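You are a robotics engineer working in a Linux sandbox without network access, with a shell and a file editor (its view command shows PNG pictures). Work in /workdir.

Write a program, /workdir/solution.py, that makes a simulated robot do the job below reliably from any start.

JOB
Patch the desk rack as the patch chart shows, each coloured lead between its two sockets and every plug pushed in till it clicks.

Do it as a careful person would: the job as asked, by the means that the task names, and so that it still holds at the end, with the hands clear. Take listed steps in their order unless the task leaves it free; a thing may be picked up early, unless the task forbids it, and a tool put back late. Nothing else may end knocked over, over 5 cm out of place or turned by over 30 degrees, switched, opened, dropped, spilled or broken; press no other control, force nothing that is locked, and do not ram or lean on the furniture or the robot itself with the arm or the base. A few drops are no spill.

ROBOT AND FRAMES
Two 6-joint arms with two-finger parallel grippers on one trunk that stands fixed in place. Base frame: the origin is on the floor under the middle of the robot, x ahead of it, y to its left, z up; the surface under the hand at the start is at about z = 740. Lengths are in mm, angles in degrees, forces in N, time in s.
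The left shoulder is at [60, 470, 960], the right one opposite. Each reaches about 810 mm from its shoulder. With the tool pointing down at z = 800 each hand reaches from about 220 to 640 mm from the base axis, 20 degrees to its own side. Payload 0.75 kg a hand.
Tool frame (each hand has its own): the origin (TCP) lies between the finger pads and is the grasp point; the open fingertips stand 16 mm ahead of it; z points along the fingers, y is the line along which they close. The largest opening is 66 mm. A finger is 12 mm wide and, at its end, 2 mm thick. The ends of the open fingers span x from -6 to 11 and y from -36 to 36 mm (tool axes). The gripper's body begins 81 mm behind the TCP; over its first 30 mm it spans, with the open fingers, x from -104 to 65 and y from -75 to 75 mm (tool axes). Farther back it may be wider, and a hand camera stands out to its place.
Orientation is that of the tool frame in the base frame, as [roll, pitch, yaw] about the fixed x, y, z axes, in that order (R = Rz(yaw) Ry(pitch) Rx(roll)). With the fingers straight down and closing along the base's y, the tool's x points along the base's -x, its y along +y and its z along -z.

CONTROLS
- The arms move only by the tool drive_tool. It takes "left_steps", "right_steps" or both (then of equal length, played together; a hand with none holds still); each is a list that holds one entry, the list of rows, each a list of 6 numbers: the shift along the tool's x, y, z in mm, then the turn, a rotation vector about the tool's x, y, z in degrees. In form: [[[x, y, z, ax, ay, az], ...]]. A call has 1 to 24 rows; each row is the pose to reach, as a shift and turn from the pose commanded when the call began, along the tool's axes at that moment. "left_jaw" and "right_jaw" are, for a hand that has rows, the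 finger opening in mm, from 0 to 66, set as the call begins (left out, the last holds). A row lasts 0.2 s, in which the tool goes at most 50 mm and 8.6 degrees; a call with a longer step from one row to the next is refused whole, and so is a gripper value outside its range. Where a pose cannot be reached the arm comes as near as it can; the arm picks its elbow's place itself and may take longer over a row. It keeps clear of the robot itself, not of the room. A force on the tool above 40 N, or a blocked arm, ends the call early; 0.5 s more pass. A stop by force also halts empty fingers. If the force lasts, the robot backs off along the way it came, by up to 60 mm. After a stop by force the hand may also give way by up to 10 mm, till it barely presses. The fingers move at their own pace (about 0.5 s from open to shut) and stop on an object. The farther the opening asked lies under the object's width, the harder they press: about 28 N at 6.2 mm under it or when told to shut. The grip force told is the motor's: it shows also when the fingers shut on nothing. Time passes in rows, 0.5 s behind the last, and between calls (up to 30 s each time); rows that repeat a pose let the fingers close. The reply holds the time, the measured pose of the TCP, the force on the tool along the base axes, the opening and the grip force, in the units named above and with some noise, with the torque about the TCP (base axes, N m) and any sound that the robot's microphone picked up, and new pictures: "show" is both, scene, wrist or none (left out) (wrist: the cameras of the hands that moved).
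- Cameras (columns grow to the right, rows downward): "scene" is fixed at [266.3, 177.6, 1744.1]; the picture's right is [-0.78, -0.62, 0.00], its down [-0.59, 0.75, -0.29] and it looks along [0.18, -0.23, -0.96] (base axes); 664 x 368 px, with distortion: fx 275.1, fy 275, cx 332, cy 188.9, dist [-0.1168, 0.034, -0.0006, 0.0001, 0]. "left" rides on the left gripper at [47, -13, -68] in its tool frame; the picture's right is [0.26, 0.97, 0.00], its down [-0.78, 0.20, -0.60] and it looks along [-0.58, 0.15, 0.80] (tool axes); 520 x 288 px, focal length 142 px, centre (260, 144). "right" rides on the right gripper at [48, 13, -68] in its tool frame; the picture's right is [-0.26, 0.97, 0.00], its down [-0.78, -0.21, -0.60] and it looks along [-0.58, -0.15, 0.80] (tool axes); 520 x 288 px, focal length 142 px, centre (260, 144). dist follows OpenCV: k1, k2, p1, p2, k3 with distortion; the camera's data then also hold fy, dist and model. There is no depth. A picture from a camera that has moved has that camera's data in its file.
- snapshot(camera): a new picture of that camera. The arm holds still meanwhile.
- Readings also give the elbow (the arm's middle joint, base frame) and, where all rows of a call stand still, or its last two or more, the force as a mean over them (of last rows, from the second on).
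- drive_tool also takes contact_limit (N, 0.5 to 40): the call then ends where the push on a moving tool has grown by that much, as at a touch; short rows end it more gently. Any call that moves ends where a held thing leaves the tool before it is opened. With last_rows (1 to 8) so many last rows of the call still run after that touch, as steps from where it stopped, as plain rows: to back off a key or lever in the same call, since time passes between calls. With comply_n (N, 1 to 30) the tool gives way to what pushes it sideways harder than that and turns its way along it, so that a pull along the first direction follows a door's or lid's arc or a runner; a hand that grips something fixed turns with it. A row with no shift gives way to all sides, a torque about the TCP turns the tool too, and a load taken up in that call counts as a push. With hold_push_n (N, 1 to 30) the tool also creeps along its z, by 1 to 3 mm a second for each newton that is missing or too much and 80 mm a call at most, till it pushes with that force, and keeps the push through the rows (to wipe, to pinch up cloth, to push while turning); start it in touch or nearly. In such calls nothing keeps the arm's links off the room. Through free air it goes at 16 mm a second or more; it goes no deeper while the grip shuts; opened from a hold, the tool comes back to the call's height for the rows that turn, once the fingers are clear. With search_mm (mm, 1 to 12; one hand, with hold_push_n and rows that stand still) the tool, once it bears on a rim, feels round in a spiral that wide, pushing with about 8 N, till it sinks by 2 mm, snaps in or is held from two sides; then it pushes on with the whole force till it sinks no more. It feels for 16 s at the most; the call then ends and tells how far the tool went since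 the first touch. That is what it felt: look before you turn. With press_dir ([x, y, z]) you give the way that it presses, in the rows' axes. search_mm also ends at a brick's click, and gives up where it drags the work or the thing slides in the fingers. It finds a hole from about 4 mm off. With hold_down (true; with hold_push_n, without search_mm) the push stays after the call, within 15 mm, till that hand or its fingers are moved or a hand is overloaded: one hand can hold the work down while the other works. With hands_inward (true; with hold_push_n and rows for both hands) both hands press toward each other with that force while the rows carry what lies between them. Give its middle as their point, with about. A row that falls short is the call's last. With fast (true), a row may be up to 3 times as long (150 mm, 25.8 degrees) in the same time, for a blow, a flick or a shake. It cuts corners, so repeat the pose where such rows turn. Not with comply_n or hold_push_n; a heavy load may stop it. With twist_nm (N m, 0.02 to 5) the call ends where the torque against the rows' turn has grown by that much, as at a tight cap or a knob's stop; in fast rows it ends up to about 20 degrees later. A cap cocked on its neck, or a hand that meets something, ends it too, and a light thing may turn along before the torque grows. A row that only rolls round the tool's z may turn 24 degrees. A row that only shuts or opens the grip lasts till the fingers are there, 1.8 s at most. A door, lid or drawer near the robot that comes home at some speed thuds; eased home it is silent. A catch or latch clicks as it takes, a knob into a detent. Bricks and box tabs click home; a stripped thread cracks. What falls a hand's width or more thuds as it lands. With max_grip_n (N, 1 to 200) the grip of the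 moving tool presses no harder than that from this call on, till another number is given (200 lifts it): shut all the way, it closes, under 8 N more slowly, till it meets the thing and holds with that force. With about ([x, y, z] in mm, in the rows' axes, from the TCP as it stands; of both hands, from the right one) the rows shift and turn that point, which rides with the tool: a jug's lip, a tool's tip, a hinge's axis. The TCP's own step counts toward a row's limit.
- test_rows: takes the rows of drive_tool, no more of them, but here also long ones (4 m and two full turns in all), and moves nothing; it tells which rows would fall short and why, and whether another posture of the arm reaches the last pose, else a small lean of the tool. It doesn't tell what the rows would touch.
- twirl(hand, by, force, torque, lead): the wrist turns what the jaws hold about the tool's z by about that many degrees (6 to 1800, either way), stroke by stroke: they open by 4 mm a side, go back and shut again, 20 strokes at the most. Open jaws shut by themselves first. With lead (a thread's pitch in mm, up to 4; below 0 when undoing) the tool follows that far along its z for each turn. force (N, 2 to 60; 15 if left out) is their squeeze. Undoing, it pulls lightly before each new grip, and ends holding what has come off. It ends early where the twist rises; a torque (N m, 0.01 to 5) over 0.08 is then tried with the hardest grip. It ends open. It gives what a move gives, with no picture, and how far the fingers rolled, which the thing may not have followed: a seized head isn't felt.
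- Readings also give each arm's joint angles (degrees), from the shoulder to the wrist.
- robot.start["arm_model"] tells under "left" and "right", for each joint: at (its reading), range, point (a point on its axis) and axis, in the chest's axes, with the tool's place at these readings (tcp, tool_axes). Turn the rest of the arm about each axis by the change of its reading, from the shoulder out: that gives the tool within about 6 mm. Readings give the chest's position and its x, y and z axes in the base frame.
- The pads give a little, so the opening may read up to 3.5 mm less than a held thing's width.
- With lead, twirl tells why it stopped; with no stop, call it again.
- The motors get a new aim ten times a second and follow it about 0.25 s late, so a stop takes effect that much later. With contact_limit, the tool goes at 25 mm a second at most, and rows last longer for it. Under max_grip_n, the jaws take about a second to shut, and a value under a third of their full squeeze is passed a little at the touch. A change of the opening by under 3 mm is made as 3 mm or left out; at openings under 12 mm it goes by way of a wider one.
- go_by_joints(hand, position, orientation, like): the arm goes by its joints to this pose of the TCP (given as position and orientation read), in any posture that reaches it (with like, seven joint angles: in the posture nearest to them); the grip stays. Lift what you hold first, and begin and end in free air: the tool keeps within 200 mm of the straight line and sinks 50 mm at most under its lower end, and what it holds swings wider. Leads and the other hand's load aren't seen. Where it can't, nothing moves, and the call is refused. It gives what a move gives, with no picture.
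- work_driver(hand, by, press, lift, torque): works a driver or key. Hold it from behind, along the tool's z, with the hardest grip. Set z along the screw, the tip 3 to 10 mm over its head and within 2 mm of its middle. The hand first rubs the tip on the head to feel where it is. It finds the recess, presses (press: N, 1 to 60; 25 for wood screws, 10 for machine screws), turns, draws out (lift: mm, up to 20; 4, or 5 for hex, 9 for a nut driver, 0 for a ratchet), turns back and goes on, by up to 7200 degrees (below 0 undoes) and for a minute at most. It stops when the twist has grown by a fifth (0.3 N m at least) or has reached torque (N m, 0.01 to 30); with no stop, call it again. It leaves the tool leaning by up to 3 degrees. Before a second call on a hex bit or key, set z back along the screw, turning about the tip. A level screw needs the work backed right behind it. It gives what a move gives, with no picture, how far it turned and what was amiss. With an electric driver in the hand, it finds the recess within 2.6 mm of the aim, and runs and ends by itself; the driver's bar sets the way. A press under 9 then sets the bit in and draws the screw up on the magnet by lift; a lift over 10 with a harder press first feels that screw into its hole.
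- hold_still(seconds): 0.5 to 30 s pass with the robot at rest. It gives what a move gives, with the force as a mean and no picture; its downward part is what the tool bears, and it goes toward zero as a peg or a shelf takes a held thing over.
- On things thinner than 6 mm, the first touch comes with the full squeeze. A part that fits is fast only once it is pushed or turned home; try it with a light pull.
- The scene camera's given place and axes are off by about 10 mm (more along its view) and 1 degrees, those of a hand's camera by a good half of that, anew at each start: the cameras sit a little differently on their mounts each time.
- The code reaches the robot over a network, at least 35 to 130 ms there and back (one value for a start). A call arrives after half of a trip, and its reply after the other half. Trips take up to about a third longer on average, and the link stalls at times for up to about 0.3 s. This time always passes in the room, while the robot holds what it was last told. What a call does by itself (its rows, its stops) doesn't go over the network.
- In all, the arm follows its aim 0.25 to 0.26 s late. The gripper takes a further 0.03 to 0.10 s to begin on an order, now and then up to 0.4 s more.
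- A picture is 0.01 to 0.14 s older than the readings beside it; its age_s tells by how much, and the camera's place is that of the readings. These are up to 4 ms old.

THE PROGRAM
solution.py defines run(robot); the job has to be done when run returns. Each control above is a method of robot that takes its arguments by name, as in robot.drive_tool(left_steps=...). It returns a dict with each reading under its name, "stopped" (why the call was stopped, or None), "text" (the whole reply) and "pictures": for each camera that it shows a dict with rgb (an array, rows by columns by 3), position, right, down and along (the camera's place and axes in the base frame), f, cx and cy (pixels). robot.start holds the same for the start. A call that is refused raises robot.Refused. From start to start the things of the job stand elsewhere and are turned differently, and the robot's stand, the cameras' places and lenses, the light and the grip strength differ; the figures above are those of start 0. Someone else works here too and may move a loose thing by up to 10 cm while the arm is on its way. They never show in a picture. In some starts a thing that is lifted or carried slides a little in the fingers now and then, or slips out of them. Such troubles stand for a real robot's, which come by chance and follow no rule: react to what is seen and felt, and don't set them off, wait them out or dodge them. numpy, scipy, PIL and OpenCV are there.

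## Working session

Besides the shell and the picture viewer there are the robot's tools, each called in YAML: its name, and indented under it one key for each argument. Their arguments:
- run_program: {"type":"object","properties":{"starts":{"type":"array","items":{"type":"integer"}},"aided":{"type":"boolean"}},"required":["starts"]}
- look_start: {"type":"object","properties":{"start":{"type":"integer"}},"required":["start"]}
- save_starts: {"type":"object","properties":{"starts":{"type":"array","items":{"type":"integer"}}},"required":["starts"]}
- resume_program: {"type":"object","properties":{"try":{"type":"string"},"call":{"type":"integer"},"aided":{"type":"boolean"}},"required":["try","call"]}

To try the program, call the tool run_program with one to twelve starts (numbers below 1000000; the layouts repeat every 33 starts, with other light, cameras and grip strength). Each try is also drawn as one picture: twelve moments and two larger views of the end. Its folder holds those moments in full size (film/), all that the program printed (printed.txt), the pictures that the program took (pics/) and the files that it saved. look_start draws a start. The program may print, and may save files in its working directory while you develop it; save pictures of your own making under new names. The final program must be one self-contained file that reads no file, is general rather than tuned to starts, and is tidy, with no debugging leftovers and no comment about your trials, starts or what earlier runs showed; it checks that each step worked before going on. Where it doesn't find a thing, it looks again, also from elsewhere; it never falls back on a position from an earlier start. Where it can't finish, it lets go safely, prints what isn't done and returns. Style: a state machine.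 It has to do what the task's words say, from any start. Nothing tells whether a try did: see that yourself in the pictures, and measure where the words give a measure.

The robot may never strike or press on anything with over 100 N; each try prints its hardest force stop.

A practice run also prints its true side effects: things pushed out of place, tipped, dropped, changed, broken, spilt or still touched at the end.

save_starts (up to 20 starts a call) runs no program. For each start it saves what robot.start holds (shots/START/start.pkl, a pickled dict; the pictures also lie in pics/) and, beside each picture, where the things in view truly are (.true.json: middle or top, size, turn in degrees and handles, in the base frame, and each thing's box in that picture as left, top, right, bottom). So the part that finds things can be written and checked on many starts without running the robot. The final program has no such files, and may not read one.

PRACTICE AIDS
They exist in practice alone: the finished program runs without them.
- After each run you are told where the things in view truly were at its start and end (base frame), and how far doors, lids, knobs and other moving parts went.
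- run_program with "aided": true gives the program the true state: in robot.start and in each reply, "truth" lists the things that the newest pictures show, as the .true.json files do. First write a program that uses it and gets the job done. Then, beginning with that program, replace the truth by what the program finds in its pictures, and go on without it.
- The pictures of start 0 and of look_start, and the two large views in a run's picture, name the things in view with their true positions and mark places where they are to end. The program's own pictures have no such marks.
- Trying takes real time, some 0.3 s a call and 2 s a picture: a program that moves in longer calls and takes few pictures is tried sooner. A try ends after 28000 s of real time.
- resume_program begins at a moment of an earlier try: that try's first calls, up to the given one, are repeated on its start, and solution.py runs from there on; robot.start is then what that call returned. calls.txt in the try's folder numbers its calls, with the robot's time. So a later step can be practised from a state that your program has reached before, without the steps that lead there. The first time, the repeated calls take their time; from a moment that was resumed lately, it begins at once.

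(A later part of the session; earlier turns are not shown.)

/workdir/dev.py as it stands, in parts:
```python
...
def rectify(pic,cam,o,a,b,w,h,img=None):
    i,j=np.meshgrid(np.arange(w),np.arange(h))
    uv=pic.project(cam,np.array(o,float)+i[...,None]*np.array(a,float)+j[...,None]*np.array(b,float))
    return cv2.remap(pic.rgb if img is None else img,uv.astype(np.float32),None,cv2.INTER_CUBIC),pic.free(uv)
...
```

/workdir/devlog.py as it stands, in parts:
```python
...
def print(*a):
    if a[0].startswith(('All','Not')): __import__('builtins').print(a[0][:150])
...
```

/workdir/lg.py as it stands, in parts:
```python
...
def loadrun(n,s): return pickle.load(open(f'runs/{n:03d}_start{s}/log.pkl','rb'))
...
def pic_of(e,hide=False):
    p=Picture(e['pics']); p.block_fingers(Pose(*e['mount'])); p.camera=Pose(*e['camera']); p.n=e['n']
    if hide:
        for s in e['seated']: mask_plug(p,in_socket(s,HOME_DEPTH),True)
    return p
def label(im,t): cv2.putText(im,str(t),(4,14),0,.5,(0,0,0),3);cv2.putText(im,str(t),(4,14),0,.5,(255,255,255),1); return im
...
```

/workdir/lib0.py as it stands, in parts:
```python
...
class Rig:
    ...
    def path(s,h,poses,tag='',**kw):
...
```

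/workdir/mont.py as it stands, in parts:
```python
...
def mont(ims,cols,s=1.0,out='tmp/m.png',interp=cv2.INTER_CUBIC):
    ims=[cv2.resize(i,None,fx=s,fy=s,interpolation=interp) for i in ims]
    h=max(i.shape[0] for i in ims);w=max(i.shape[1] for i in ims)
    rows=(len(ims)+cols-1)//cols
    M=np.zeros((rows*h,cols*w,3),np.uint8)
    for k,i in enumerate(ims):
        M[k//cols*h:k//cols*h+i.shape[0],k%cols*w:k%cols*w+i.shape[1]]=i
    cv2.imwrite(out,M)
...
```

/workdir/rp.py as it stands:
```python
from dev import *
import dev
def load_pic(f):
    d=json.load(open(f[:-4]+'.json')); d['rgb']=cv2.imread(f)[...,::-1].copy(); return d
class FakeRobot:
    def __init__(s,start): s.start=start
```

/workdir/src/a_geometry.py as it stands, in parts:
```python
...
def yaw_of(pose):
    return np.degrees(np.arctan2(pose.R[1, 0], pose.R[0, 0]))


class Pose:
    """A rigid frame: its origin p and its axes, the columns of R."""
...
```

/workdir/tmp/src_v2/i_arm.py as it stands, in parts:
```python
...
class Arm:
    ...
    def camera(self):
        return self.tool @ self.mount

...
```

```bash
cd /workdir && sed -n 480,510p src/m_job.py; cat src/a_geometry.py src/b_picture.py
```

```text
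        if self.arm is None:
            return self.survey if self.chart else self.clear_view
        arm = self.arm
        if self.held is None:
            self.snags += [] if self.attempt is None else [self.attempt]
            return self.withdraw
        holding = arm.width > 2 and self.stops < 4
        depth, *aside = self.tip()
        if np.linalg.norm(aside) < 12 and depth > -12:
            return self.back_out if holding and (depth < 14 or self.socket not in self.filled) else self.withdraw
        return self.put_back if holding else self.withdraw

    def finish(self):
        """Take both hands away from the work."""
        self.arm = self.socket = None
        for arm in self.arms:
            self.travel(arm, *DESK_VIEWS[0])
        return None


def run(robot):
    Job(robot).run()
from collections import Counter, defaultdict, namedtuple
from functools import lru_cache
from itertools import product
from math import copysign, exp

import cv2
import numpy as np
from scipy.optimize import least_squares
from scipy.spatial.transform import Rotation

X, Y, Z = np.eye(3)
HANDS = ("left", "right")


# ---------------------------------------------------------------- geometry

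def rot(vector):
    """Matrix of a rotation vector in degrees."""
    return cv2.Rodrigues(np.radians(np.asarray(vector, float)))[0]


def unrot(matrix):
    """Rotation vector in degrees of a matrix."""
    return np.degrees(Rotation.from_matrix(matrix).as_rotvec())


def unit(v):
    return v / (np.linalg.norm(v, axis=-1, keepdims=True) + 1e-12)


def wrap(angle):
    return (angle + 180.0) % 360.0 - 180.0


def heading(yaw):
    return np.array([np.cos(np.radians(yaw)), np.sin(np.radians(yaw)), 0.0])


def yaw_of(pose):
    return np.degrees(np.arctan2(pose.R[1, 0], pose.R[0, 0]))


class Pose:
    """A rigid frame: its origin p and its axes, the columns of R."""

    def __init__(self, p, R=np.eye(3)):
        self.p = np.array(p, float)
        self.R = np.array(R, float)

    def __matmul__(self, other):
        return Pose(self.p + self.R @ other.p, self.R @ other.R)

    def __call__(self, points):
        return np.asarray(points, float) @ self.R.T + self.p

    def inv(self):
        return Pose(-self.R.T @ self.p, self.R.T)

    def moved(self, step):
        """Shifted by step[:3] and turned about its origin by step[3:]."""
        return Pose(self.p + step[:3], rot(step[3:]) @ self.R)

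    def shifted(self, shift):
        return Pose(self.p + shift, self.R)

    def minus(self, other):
        """The step that moves the other pose onto this one."""
        return np.r_[self.p - other.p, unrot(self.R @ other.R.T)]


def robust_fit(residual, start, scale, prior, rounds=6):
    """Gauss-Newton with Cauchy weights and a Gaussian prior round zero (spreads or a covariance).

    Returns the parameters, their covariance and the residuals."""
    x = np.array(start, float)
    pull = np.linalg.inv(prior if np.ndim(prior) == 2 else np.diag(np.square(prior)))
    r = residual(x)
    jacobian = np.stack([(residual(x + 0.01 * e) - r) / 0.01 for e in np.eye(len(x))], 1)
    for k in range(rounds):
        weight = 1.0 / (1.0 + (r / (scale * max(1.0, 4.0 - k))) ** 2)
        normal = jacobian.T @ (jacobian * weight[:, None]) + pull
        x -= np.linalg.solve(normal, jacobian.T @ (weight * r) + pull @ x)
        r = residual(x)
    return x, np.linalg.inv(normal), r


def best_of_swarm(score, spread, rounds=9, size=400):
    """Cross-entropy search round zero; score takes a batch of parameter rows."""
    rng = np.random.default_rng(0)
    spread = np.asarray(spread, float)
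    mean, root = np.zeros(len(spread)), np.diag(spread)
    for k in range(rounds):
        swarm = mean + rng.normal(size=(size * (4 if k == 0 else 1), len(spread))) @ root.T
        swarm[0] = mean
        values = score(swarm)
        elite = swarm[np.argsort(-values)[:size // 10]]
        offsets = elite - mean
        mean = elite.mean(0)
        root = np.linalg.cholesky(0.5 * offsets.T @ offsets / len(elite)
                                  + 0.7 * np.cov(elite.T) + np.diag(0.004 * spread) ** 2)
    return mean, float(score(mean[None])[0])


# ---------------------------------------------------------------- pictures

WOOD = np.array([180.0, 148.0, 115.0])
PAINTS = {
    "wood": [(180, 148, 115), (115, 90, 66), (75, 52, 34)],
    "dark": [(28, 27, 27), (62, 62, 64)],
    "white": [(235, 235, 235), (150, 147, 142)],
    "cream": [(228, 216, 172), (150, 135, 100)],
    "red": [(205, 55, 48), (110, 26, 22)],
    "yellow": [(240, 205, 45), (170, 135, 20)],
    "blue": [(50, 90, 210), (68, 90, 138), (36, 46, 76)],
    "green": [(50, 150, 60), (78, 148, 98), (42, 80, 48)],
}
PAINT = {name: k for k, name in enumerate(PAINTS)}
LEAD_COLOURS = ("red", "yellow", "blue", "white", "green")


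def colour_features(rgb):
    rgb = np.asarray(rgb, np.float32)
    total = rgb.sum(-1) + 45.0
    r, g, b = (rgb[..., k] for k in range(3))
    return np.stack([(r - g) / total * 38.0, (b - g) / total * 30.0, np.log(total) * 3.0], -1)


class Picture:
    """A camera picture. The camera's frame (right, down, along) is pose as the robot gives it, and camera
    as it truly is in the desk frame."""

    def __init__(self, data):
        self.rgb = np.asarray(data["rgb"], np.float32)
        axes = np.stack([data["right"], data["down"], data["along"]], 1)
        self.pose = Pose(data["position"], Rotation.from_matrix(axes).as_matrix())
        self.focal = np.array([data["f"], data.get("fy", data["f"])])
        self.centre = np.array([data["cx"], data["cy"]]) - 0.5
        self.dist = data.get("dist")
        self.size = np.array(self.rgb.shape[1::-1])
        self.blocked = np.zeros(self.rgb.shape[:2], np.uint8)
        self.rgb = self._balanced()
        self.camera = self._paints = None

    def _balanced(self):
        """The picture with the desk's wood brought to its standard colour."""
        pixels = self.rgb[::3, ::3].reshape(-1, 3) + 1.0
        ratio = np.log(pixels[:, ::2] / pixels[:, 1:2])
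        lit = pixels[:, 1] > 70
        middle = np.log(WOOD[::2] / WOOD[1])
        for reach in (0.13, 0.08, 0.06):
            wood = lit & (np.abs(ratio - middle).max(1) < reach)
            if wood.mean() < 0.02:
                return self.rgb
            middle = np.median(ratio[wood], 0)
        green = np.percentile(pixels[wood, 1], 60)
        return self.rgb * (WOOD / (green * np.exp([middle[0], 0.0, middle[1]]))).astype(np.float32)

    @property
    def paints(self):
        """For each paint, a map of how surely a pixel has it."""
        if self._paints is None:
            features = colour_features(cv2.GaussianBlur(self.rgb, (0, 0), 0.6))
            cost = np.stack([np.min([((features - colour_features(c)) ** 2).sum(-1) for c in shades], 0)
                             for shades in PAINTS.values()])
            odds = np.exp(cost.min(0) - cost)
            self._paints = (odds / odds.sum(0)).astype(np.float32)
        return self._paints

    def pixel(self, local):
        """Pixels of points given in the camera's frame."""
        depth = local[..., 2:]
        xy = local[..., :2] / np.maximum(depth, 1.0)
        if self.dist is not None:
            k1, k2, p1, p2, k3 = self.dist
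            x, y = np.clip(xy[..., 0], -3, 3), np.clip(xy[..., 1], -3, 3)
            r = x * x + y * y
            grow = 1 + r * (k1 + r * (k2 + r * k3))
            xy = np.stack([x * grow + 2 * p1 * x * y + p2 * (r + 2 * x * x),
                           y * grow + p1 * (r + 2 * y * y) + 2 * p2 * x * y], -1)
        return np.where(depth > 1.0, xy * self.focal + self.centre, -1e4)

    def project(self, camera, points):
        return self.pixel((points - camera.p) @ camera.R)

    def free(self, uv, margin=2.0):
        """Whether pixels lie in the picture and aren't hidden by the hand."""
        inside = ((uv >= margin) & (uv <= self.size - 1 - margin)).all(-1)
        col, row = np.moveaxis(np.clip(np.rint(uv), 0, self.size - 1).astype(int), -1, 0)
        return inside & (self.blocked[row, col] == 0)

    def block_fingers(self, mount):
        """Mark what the fingers hide: what is dark grey below the line through their tips."""
        a, b = self.project(mount, np.array([[10.0, -30, 17], [10, 30, 17]]))
        rows, cols = np.indices(self.blocked.shape)
        smooth = cv2.blur(self.rgb, (3, 3))
        grey = (smooth.max(-1) < 125) & (np.ptp(smooth, axis=-1) < 22)
        grey &= rows - a[1] > (cols - a[0]) * (b[1] - a[1]) / (b[0] - a[0])
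        _, parts = cv2.connectedComponents(cv2.morphologyEx(grey.astype(np.uint8), cv2.MORPH_OPEN, np.ones((5, 5))))
        fingers = np.isin(parts, parts[-40:]) & (parts > 0)
        self.blocked = cv2.dilate(fingers.astype(np.uint8), np.ones((5, 5)))

    def paint_at(self, paint, uv):
        col, row = np.moveaxis(np.clip(np.rint(uv), 0, self.size - 1).astype(int), -1, 0)
        return self.paints[paint, row, col]


def sample(image, uv):
    """Bilinear samples of an image at an array of pixels."""
    flat = np.asarray(uv, np.float32).reshape(-1, 2)
    count = len(flat)
    flat = np.concatenate([flat, np.zeros((-count % 1024, 2), np.float32)]).reshape(-1, 1024, 2)
    values = cv2.remap(image, flat, None, cv2.INTER_LINEAR, borderMode=cv2.BORDER_REPLICATE)
    return values.reshape(-1, *image.shape[2:])[:count].reshape(*uv.shape[:-1], *image.shape[2:])


def find_edges(picture, uv, normal, reach, ridge, group, breadth=1.0, known=None):
    """Search along each normal for a step in colour or, where ridge is set, a dark line.

    Steps of one group share their change of colour, unless it is known. Returns the offsets in pixels and their strengths."""
    pace = 0.5
    offsets = np.arange(-reach - 2.0, reach + 2.01, pace)
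    along = normal[:, ::-1] * [1, -1]
    grid = uv[:, None] + offsets[:, None] * normal[:, None]
    breadth = np.broadcast_to(breadth, len(uv))[:, None, None]
    profile = sum(sample(picture.rgb, grid + k * breadth * along[:, None]) for k in (-1, 0, 1)) / 3
    slope = 0.5 * (profile[:, 5:-3] - profile[:, 3:-5] + profile[:, 6:-2] - profile[:, 2:-6])
    change = profile[:, -4:].mean(1) - profile[:, :4].mean(1)
    for g in np.unique(group):
        change[group == g] = np.median(change[group == g], 0)
    if known is not None:
        change = np.where(known.any(1, keepdims=True), known, change)
    grey = profile.mean(-1)
    hollow = 0.5 * (grey[:, 1:-7] + grey[:, 7:-1]) - 0.25 * (grey[:, 3:-5] + 2 * grey[:, 4:-4] + grey[:, 5:-3])
    response = np.where(ridge[:, None], 1.5 * hollow, np.einsum("nkc,nc->nk", slope, unit(change)))
    peak = np.clip(response.argmax(1), 1, response.shape[1] - 2)
    before, best, after = (response[np.arange(len(uv)), peak + k] for k in (-1, 0, 1))
    is_peak = (best >= before) & (best >= after) & (best > 0)
    fraction = np.clip(0.5 * (after - before) / np.maximum(2 * best - before - after, 1e-6), -0.5, 0.5)
    return offsets[peak + 4] + fraction * pace, np.where(is_peak, best, 0.0)


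def edge_spread(strength):
    """Standard error in pixels of an edge of this strength."""
    return np.hypot(0.25, 4.0 / np.maximum(strength, 1.0))
```

```bash
cd /workdir && cat lg.py devlog.py fe2.py tv.py; ls runs
```

```text
from rp import *
def load(run):
    L=pickle.load(open(glob.glob(f'runs/{run}*/log.pkl')[0] if '_' in run else run,'rb')) if not run.endswith('pkl') else pickle.load(open(run,'rb'))
    return L
def loadrun(n,s): return pickle.load(open(f'runs/{n:03d}_start{s}/log.pkl','rb'))
def looks(L): return {e['n']:e for e in L if e['kind']=='look'}
def pic_of(e,hide=False):
    p=Picture(e['pics']); p.block_fingers(Pose(*e['mount'])); p.camera=Pose(*e['camera']); p.n=e['n']
    if hide:
        for s in e['seated']: mask_plug(p,in_socket(s,HOME_DEPTH),True)
    return p
def label(im,t): cv2.putText(im,str(t),(4,14),0,.5,(0,0,0),3);cv2.putText(im,str(t),(4,14),0,.5,(255,255,255),1); return im
def show(L,ns,cols=3,s=1.0,crop=None,marks=True):
    K=looks(L); ims=[]
    for n in ns:
        e=K[n]; p=pic_of(e); im=bgr(p,s)
        F=[f for f in L if f['kind']=='plug' and f['n']==n]
        if F and marks: dots(im,plug_pixels(p,Pose(*F[0]['plug']),*PLUG_EDGES[:3]),s,r=.7)
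        if crop: im=im[int(crop[1]*s):int(crop[3]*s),int(crop[0]*s):int(crop[2]*s)].copy()
        ims.append(label(im,f"{n} {e['state']} {e['rep']['time']}"))
    mont(ims,cols)
if __name__=='__main__':
    a=sys.argv; show(loadrun(int(a[1]),int(a[2])),eval('['+a[3]+']'),int(a[4]),float(a[5]),eval(a[6]) if len(a)>6 else None)


import pickle, time as _time
LOGS=[]
np.set_printoptions(suppress=True,precision=2,linewidth=200)
def plain(x):
    if isinstance(x,Pose): return (x.p,x.R)
    if isinstance(x,dict): return {a:plain(b) for a,b in x.items()}
    return x
CUR={'state':'','job':None,'arm':None,'looks':0}
def LOG(arm,kind,pics=None,**k):
    rep={a:b for a,b in arm.reply.items() if a!='pictures'}
    LOGS.append(plain(dict(kind=kind,state=CUR['state'],h=arm.hand,q=arm.q.copy(),rep=rep,pics=pics,mount=arm.mount,tool=arm.tool if arm.errors else None,**k)))
def P(*a):
    open('dev.txt','a').write(' '.join(str(x) for x in a)+'\n')
def _wrap(owner,name,after):
    f=getattr(owner,name) if owner else globals()[name]
    def g(*a,**k):
        r=f(*a,**k); after(r,*a,**k); return r
    g.__name__=name
    setattr(owner,name,g) if owner else globals().__setitem__(name,g)
def _take(r,arm,reply):
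    if hasattr(arm,'errors'):
        CUR['arm']=arm
        ex=[l for l in reply['text'].split('\n') if not l.startswith(('left','right','chest','time','stops so far'))]
        if ex: P('    !',reply['time'],ex)
        LOG(arm,'take')
_wrap(Arm,'take',_take)
_wrap(Arm,'glide',lambda r,arm,path,*a,**k:LOG(arm,'glide',target=path[-1],bias=arm.bias,band=arm.band,command=arm.command))
def _look(r,arm,*a):
    CUR['looks']+=1; r.n=CUR['looks']
    LOG(arm,'look',pics=arm.reply['pictures'][arm.hand],camera=r.camera,n=r.n,sees=arm.sees_rack,seated=set(CUR['job'].filled),origin=arm.errors.origin,ekf=arm.errors.state)
    if CUR['state'] in('calibrate',): P('  look',r.n,arm.hand,arm.sees_rack,CUR.get('track'))
_wrap(Arm,'look',_look)
_wrap(None,'track_rack',lambda r,*a:CUR.__setitem__('track',(round(r[2]),round(float(r[3]),2))))
def _rec(r,pic,prior,colour,spread):
    arm=CUR['arm']; p=r[0]; it=arm.tool.inv()@p
    LOG(arm,'plug',plug=p,prior=prior,colour=colour,n=pic.n,like=r.likeness,agree=r.agreeing,spread=spread)
    P('  see',pic.n,CUR['track'],colour,'like %.2f'%r.likeness,r.agreeing,'tip',p.p,'ax',np.array([yaw_of(p),np.degrees(p.R[2,0])]),'inhand',it.p,np.degrees([it.R[1,0],np.arctan2(it.R[2,0],it.R[0,0])]),'w',arm.width)
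_wrap(None,'recognise_plug',_rec)
_wrap(Arm,'settle',lambda r,arm,pose,point,*a:P('  settle %.2f'%r,arm.tool(point)-pose(point),'q',arm.q))
def _press(r,arm,pose,point,force):
    j=CUR['job']; P('  press',force,(arm.tool@j.held).p-SOCKETS[j.socket],'F',arm.force,arm.width,arm.clicked)
_wrap(Arm,'press',_press)
def _first(loose,job,needed):
    LOG(CUR['arm'],'loose',loose=[(c,plain(p)) for c,p in loose],views=[p.n for p in CUR['job'].pictures])
    P('  loose',[p.n for p in CUR['job'].pictures],' '.join('%s(%.0f,%.0f,%.0f)'%(c[0],*p.p[:2],yaw_of(p)) for c,p in loose))
_wrap(Job,'find_all',_first)
#SCRIPT
_wrap(Planner,'first_step',lambda r,pl,ends,w:LOG(CUR['arm'],'plan',ends=[tuple(e) for e in ends],step=r))
_wrap(Arm,'hop',lambda r,arm,q:P('  hop',q,arm.q))
_wrap(None,'way_out',lambda r,*a:P('  way_out',r))
_wrap(None,'cable_grip',lambda r,*a:P('  cable_grip',r and (r.p,yaw_of(r))))
_wrap(None,'free_spot',lambda r,arm,pics,c,plug,held,y,yaw,f:P('  free_spot',y,r and ((r@held).p,round(yaw_of(r@held)))))
def _state(name):
    f=getattr(Job,name)
    def g(self):
        CUR['state']=name; CUR['job']=self; m=self; t=CUR['arm'].reply['time'] if CUR['arm'] else 0
        extra=''
        if name in('approach','grasp','drag'): extra='%s %s->%d cost %.2f obs %.2f behind %d spot %s at %s yaw %.0f'%(m.arm.hand,m.colour,m.socket,m.grip.cost,m.grip.obstruction,m.grip.behind,m.spot if m.spot is None else round(m.spot),m.plug.p[:2],yaw_of(m.plug))
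        if name in('push','back_out') and self.held: extra='tip %s F %s roll %d'%((m.arm.tool@self.held).p-SOCKETS[m.socket],m.arm.force,self.roll)
        P(t,name.upper(),extra)
        try: return f(self)
        except Interrupted as e: P('  INTERRUPTED',e); raise
    g.__name__=name; setattr(Job,name,g)
for _n in 'find_rack read_chart survey approach grasp lay_down withdraw carry enter back_out push release recover inspect regrip finish calibrate clear_view lift drag put_back'.split():
    if hasattr(Job,_n): _state(_n)
_wrap(Job,'setback',lambda r,self,why,state:P('  FAIL',why))
_wrap(None,'read_dots',lambda r,p:P('  dots',p.n,''.join('RYBWG-'[k] if v>0.9 else 'rybwg_'[k] if v>0 else '?' for k,v in zip(r.argmax(1),r.max(1)))))
_wrap(None,'find_chart',lambda r,p:P('  chart',r[0].minus(p.camera),'%.2f'%r[1]))
_wrap(None,'fit_mount',lambda r,*a:P('  mount %.2f'%r[1]))
_wrap(None,'way_up',lambda r,tool,held,f:P('  way_up',r,'bite %.1f'%bite(held)))
_run=run
def print(*a):
    if a[0].startswith(('All','Not')): __import__('builtins').print(a[0][:150])
def run(robot):
    t=_time.process_time()
    if 'IDS' in globals(): CUR['start']=IDS[min(IDS,key=lambda k:np.linalg.norm(np.array(k)-robot.start['right_position']))]
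    try: _run(robot)
    finally:
        P('cpu',_time.process_time()-t); pickle.dump(LOGS,open('log.pkl','wb'))
from rp import *
st=pickle.load(open('shots/0/start.pkl','rb')); ORG=pickle.load(open('tmp/ORG.pkl','rb'))
A=[Arm(FakeRobot(st),h) for h in HANDS]
chart={1: "red", 2: "red", 3: "yellow", 4: "yellow", 5: "blue", 9: "blue", 6: "white", 10: "white",7: "green", 11: "green"}
for s in eval('['+sys.argv[1]+']'):
    o=ORG[s]
    for a in A: a.errors=Errors(a.kinematics,o,15)
    PL=Planner(A,chart); t=time.time()
    loose=[(c,level(p.shifted(-o))) for c,p in truth(s)]
    loose=[(c,p if abs(yaw_of(p))<100 else p@Pose([-82,0,0],rot(180*Z))) for c,p in loose]
    ends=[End(c,float(p(-55*X)[1]),float(27*abs(p.R[1,0])),tuple(min(g.cost for g in plug_grips(a,[],c,p,{},[])) for a in A),None,frozenset()) for c,p in loose]
    print(s,end=' '); T=[]
    for it in range(20):
        W=[s for s in chart if all(e.socket!=s for e in ends)]
        if not W: break
        t=time.time(); r=PL.first_step(ends,W); T.append(time.time()-t)
        if r is None: break
        k,so,spot=r; e=ends[k]
        if len(sys.argv)>2: print('\n   %.1f'%PL.plan.cost,' '.join('%s%d%s'%(ends[k].colour[0],k,'>%d'%so if sp is None else '~%.0f'%sp) for k,so,sp in PL.plan.moves),end=' || ')
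        c,ends=PL.shift(ends,k,float(SOCKETS[so,1]) if spot is None else spot,so if spot is None else None)
        if spot is not None: PL.parked[e.colour]+=1
        print('%s%.0f%s%s'%(e.colour[0],e.y,'>%d'%so if spot is None else '~%.0f'%spot,'(%.0f)'%c if c>1.5 else ''),end=' ',flush=True)
    print('| %.0fs max %.0f'%(sum(T),max(T)))
"""top views of the surveys: tv.py RUN START "n,n,.." ymax ymin cols"""
from lg import *
def top(L,n,y1,y0,s=1.0):
    K=looks(L); out=None
    w=int((y1-y0)*s); h=int(350*s); best=np.full((h,w),1e9); out=np.zeros((h,w,3),np.float32)
    for m in (n,n+1):
        p=pic_of(K[m]); im,free=rectify(p,p.camera,[20,y1,4],[0,-1/s,0],[-1/s,0,0],w,h)
        d=np.abs(y1-np.arange(w)/s-p.camera.p[1])[None]+1000*(~free)
        out[d<best]=im[d<best]; best=np.minimum(best,d)
    return label(np.clip(out[...,::-1],0,255).astype(np.uint8).copy(),'%d %s'%(n,K[n]['rep']['time']))
if __name__=='__main__':
    a=sys.argv; ims=[]
    for part in a[2].split('/'):
        s,ns=part.split(':'); L=loadrun(int(a[1]),int(s))
        ims+=[top(L,n,float(a[3]),float(a[4]),float(a[6]) if len(a)>6 else 1.0) for n in eval('['+ns+']')]
    mont(ims,int(a[5]))
002_start1
004_start0
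005_start0
006_start10
007_start10
008_start10
009_start10
010_start0
010_start10
011_start0
011_start1
011_start11
011_start17
011_start19
011_start32
011_start7
011_start9
012_start0
012_start1
012_start11
012_start17
012_start19
012_start32
012_start7
012_start9
013_start0
014_start0
014_start1
014_start13
014_start14
014_start22
014_start23
014_start26
014_start28
014_start29
014_start31
014_start4
014_start6
015_start10
015_start11
015_start12
015_start15
015_start16
015_start17
015_start2
015_start3
015_start5
015_start7
015_start8
015_start9
016_start1
016_start12
016_start13
016_start18
016_start19
016_start20
016_start21
016_start24
016_start25
016_start27
016_start30
016_start32
017_start1
017_start11
017_start13
017_start15
017_start17
017_start19
017_start27
017_start3
017_start30
017_start32
017_start4
017_start8
```

```bash
cd /workdir && cat > sv.py <<'EOF'
"""study mosaics: sv.py starts"""
from lg import *
def study(L):
    return [pic_of(e) for e in L if e['kind']=='look' and e['state']=='study']
def loose_of(L):
    e=[e for e in L if e['kind']=='loose'][0]
    return [(c,Pose(*p)) for c,p in e['loose']], e['views']
def mosaic(P,y1,y0,s=1.5,x1=0,x0=-320):
    w=int((y1-y0)*s); h=int((x1-x0)*s); best=np.full((h,w),1e9); out=np.zeros((h,w,3),np.float32)
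    for p in P:
        im,free=rectify(p,p.camera,[x1,y1,3],[0,-1/s,0],[-1/s,0,0],w,h)
        d=np.abs(y1-np.arange(w)/s-p.camera.p[1])[None]+1000*(~free)
        out[d<best]=im[d<best]; best=np.minimum(best,d)
    return np.clip(out[...,::-1],0,255).astype(np.uint8).copy()
if __name__=='__main__':
    ims=[]
    for s in eval('['+sys.argv[1]+']'):
        L=loadrun(17,s); P=study(L)
        ims.append(label(mosaic(P,450,-450,1.5),s))
    mont(ims,1)
EOF
python sv.py 15,27,30; python - <<'EOF'
import sys; sys.path.insert(0,'/workdir')
from sv import *
L=loadrun(17,15)
for p in study(L): print(p.n,p.camera.p,p.camera.R[:,2])
print([(c,p.p,round(yaw_of(p))) for c,p in loose_of(L)[0]])
EOF
```

```text
17 [-151.85  489.33  168.4 ] [-0.35 -0.15 -0.92]
18 [-152.32  389.63  166.79] [-0.35 -0.15 -0.92]
19 [-153.55  287.95  166.44] [-0.35 -0.15 -0.92]
20 [-153.38  190.38  165.85] [-0.35 -0.15 -0.93]
21 [-158.15 -235.81  171.83] [-0.34  0.17 -0.92]
22 [-157.99 -136.49  171.27] [-0.34  0.16 -0.93]
23 [-158.15  -37.43  169.7 ] [-0.34  0.16 -0.93]
24 [-158.89   63.8   168.81] [-0.35  0.16 -0.92]
[('red', array([-88.28, 129.34,   6.8 ]), 11), ('red', array([-76.2 ,  80.45,   6.8 ]), 14), ('yellow', array([-52.28, 332.79,   6.8 ]), 21), ('yellow', array([-33.72, 285.12,   6.8 ]), 21), ('blue', array([ -45.05, -162.41,    6.8 ]), 0), ('blue', array([ -44.6 , -216.64,    6.8 ]), -2), ('white', array([-87.95, -69.73,   6.8 ]), -15), ('white', array([-74.94, -16.89,   6.8 ]), -14), ('green', array([ -43.85, -347.71,    6.8 ]), -10), ('green', array([ -35.13, -297.49,    6.8 ]), -11)]
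```

View /workdir/tmp/m.png

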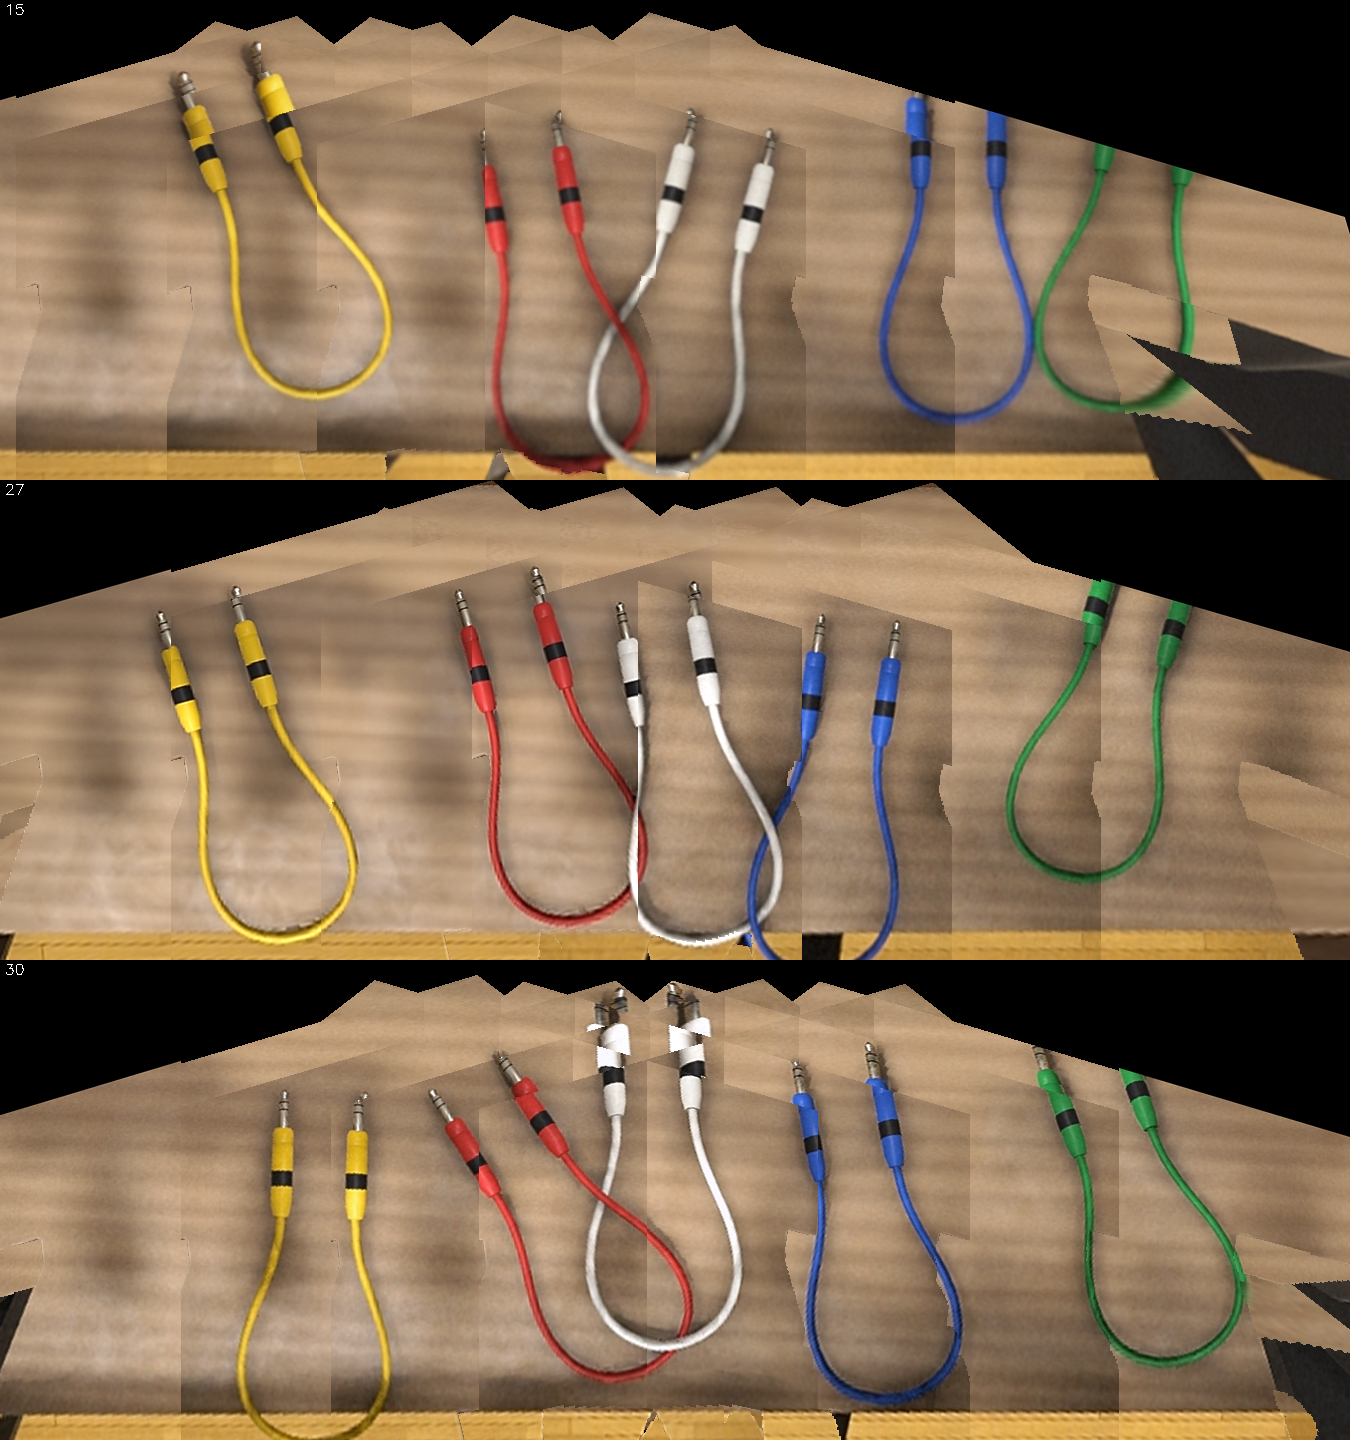

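```bash
cd /workdir && python - <<'EOF'
from sv import *
ims=[]
for s in (1,3,4,8,11,13,17,19,32):
    L=loadrun(17,s); P=study(L)
    ims.append(label(mosaic(P,400,-400,1.15,-60,-330),s))
mont(ims,2)
EOF
```

```text
(no output)
```

View /workdir/tmp/m.png

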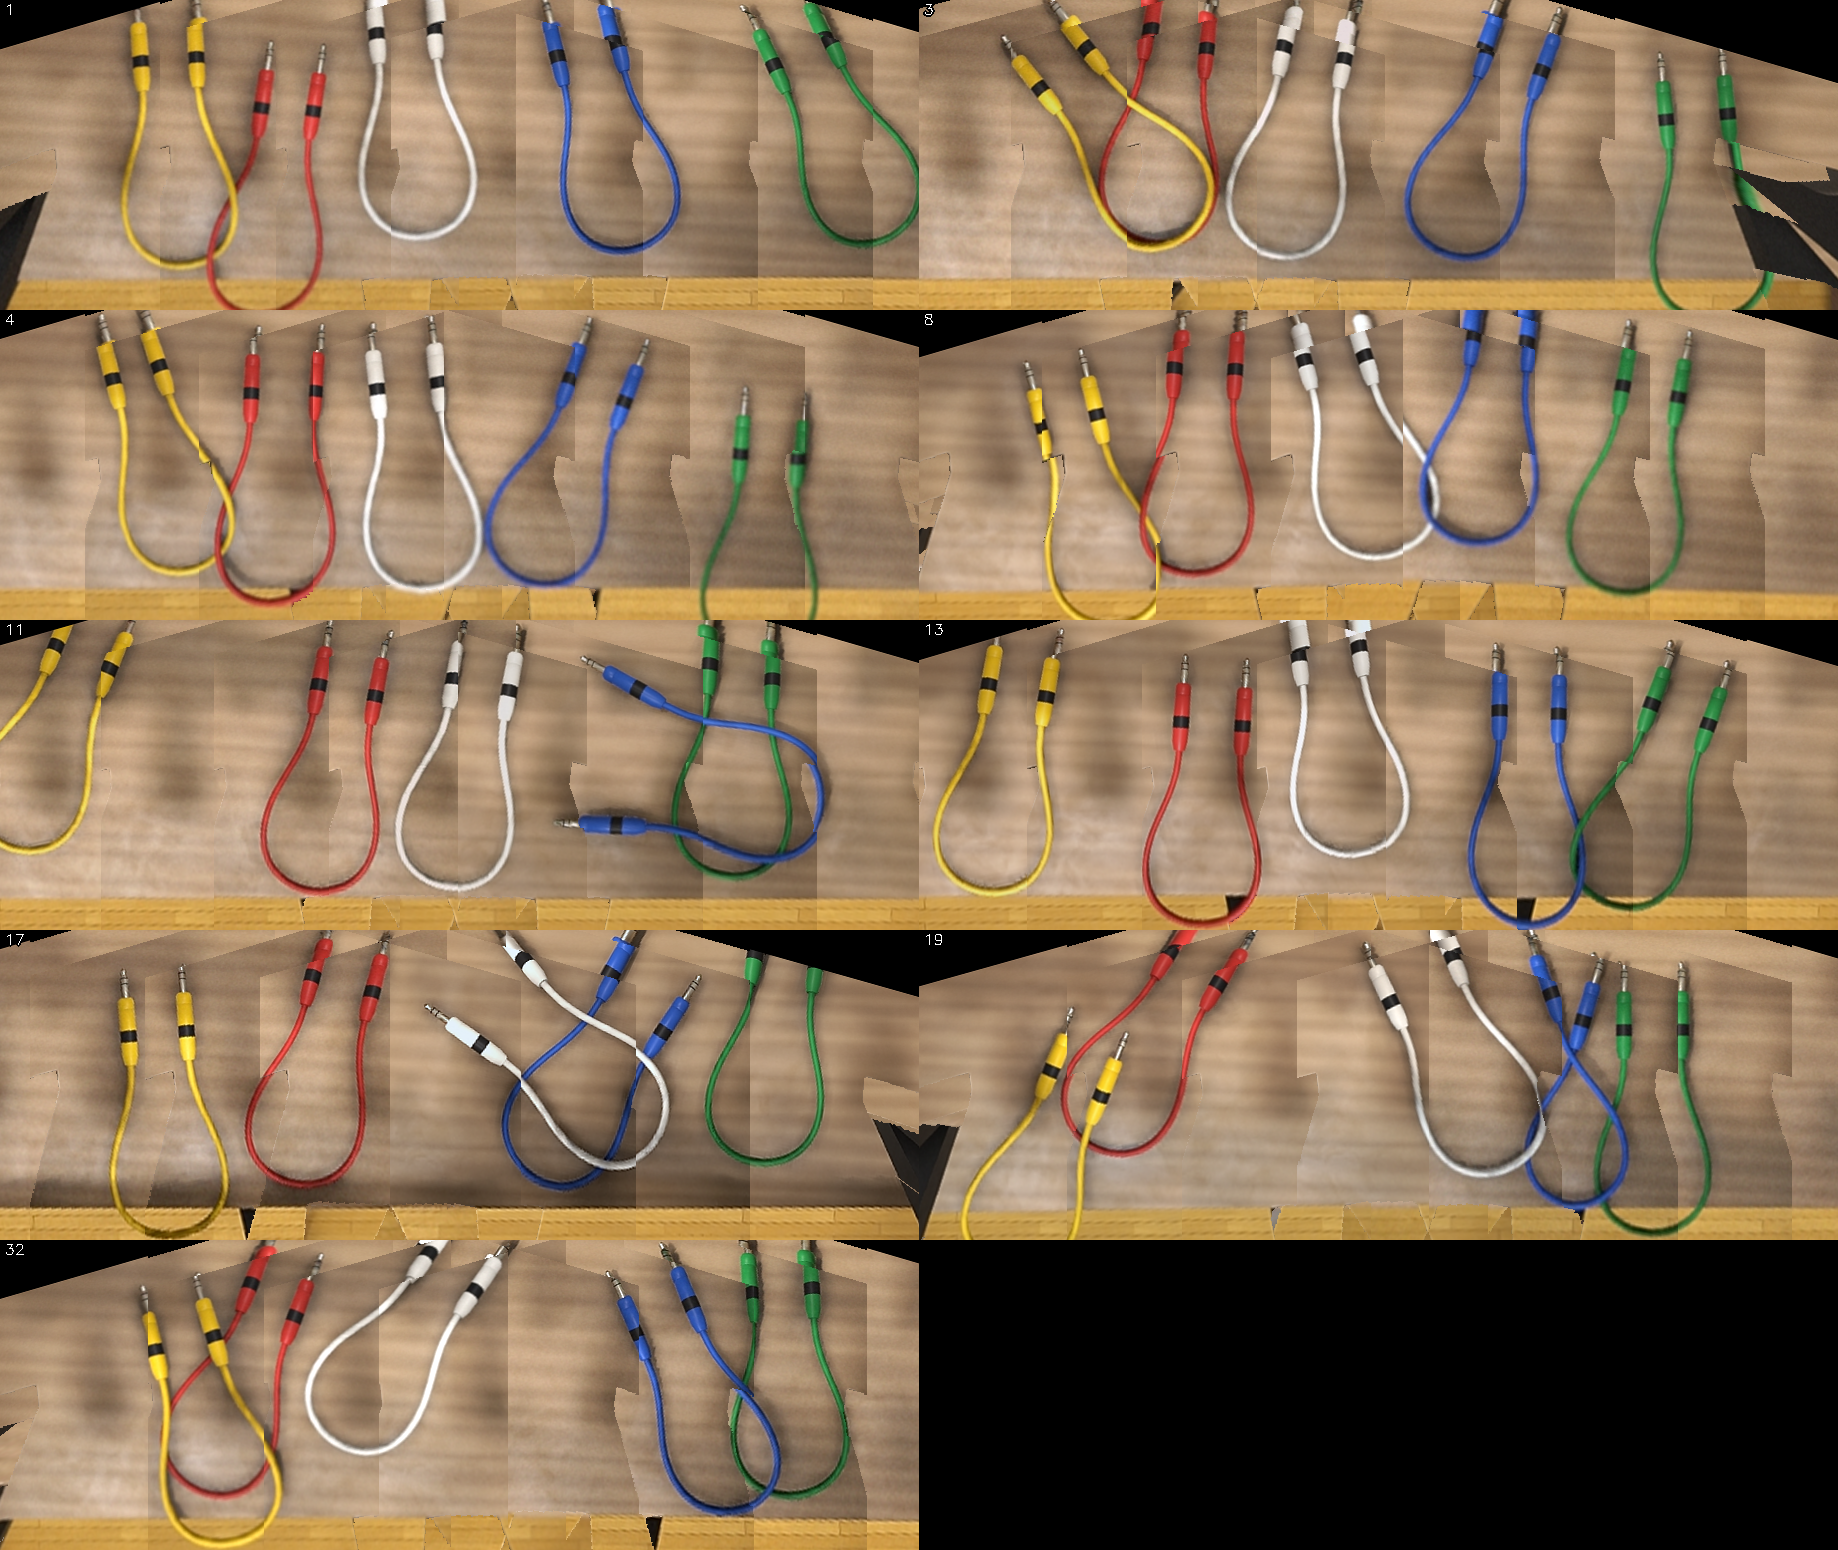

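```bash
cd /workdir && python lg.py 17 13 "17,18,19,20,21,22,23,24" 3 1.0; grep -n "def rectify" -A14 rp.py src/*.py | head -40; sed -n 1,60p src/e_plug.py
```

```text
# ---------------------------------------------------------------- plugs
# A plug's frame: origin at its tip, x the way it points. Its parts are given by their distance behind the tip.

PLUG_HEIGHT, HOME_DEPTH, CABLE_LENGTH = 6.8, 25.0, 350.0
HAIRPIN = 50.0      # between the plugs of a slack lead
FLANK, RING, SHOULDER, BAND, HEEL = range(5)
BODY, BY_BAND, ON_BAND, BESIDE, NOSE = range(5)
Sighting = namedtuple("Sighting", "plug agreeing likeness")


def plug_edges():
    """Edge points of a plug: distance behind the tip, radius, angle from the side facing the camera, kind, group."""
    rows = []

    def add(behind, radius, angle, kind):
        group = rows[-1][-1] + 1 if rows else 0
        rows.extend([*row, kind, group] for row in zip(*np.broadcast_arrays(behind, radius, angle)))

    for angle in (-90, 90):
        for behind in (np.linspace(28, 38, 7), np.linspace(40, 50, 6), np.linspace(65, 73, 5)):
            add(behind, np.interp(behind, [28, 57, 73], [6.2, 6.52, 6.18]), angle, FLANK)
    for behind in (8.2, 12.93):
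        add(behind, 3.17, np.linspace(-40, 40, 5), RING)
    add(25.26, 5.8, np.linspace(-50, 50, 9), SHOULDER)
    for behind in (52.16, 62.1):
        add(behind, 6.52, np.linspace(-55, 55, 11), BAND)
    for side in (-1, 1):
        add(80.6, 4.2, side * np.linspace(42, 58, 3), HEEL)
    rows = np.array(rows)
    return rows[:, 0], rows[:, 1], np.radians(rows[:, 2]), rows[:, 3].astype(int), rows[:, 4].astype(int)


PLUG_EDGES = plug_edges()


def plug_points(tip, axis, eye, behind, radius, angle):
    """Points on the surface of plugs (tips and axes may be batches), as seen from an eye."""
    tip, axis = tip[..., None, :], axis[..., None, :]
    toward = eye - tip
    toward = toward - axis * (toward * axis).sum(-1, keepdims=True)
    distance = np.linalg.norm(toward, axis=-1)
    toward = unit(toward)
    limit = np.arccos(np.minimum(radius / distance, 0.9))
    angle = np.clip(angle, -limit, limit)[..., None]
    across = np.cross(axis, toward)
    return tip - behind[:, None] * axis + radius[:, None] * (np.cos(angle) * toward + np.sin(angle) * across)


def plug_pixels(picture, plug, behind, radius, angle):
    return picture.project(picture.camera, plug_points(plug.p, plug.R[:, 0], picture.camera.p, behind, radius, angle))


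def telling_colour(colour):
    """The direction in colour that tells a plug from the desk, lit or in shadow."""
    if colour == "white":
        return np.array([0.1, 0.5, 0.85])
    paint = np.array(PAINTS[colour][0], float)
    return paint - unit(WOOD) * (paint @ unit(WOOD))
```

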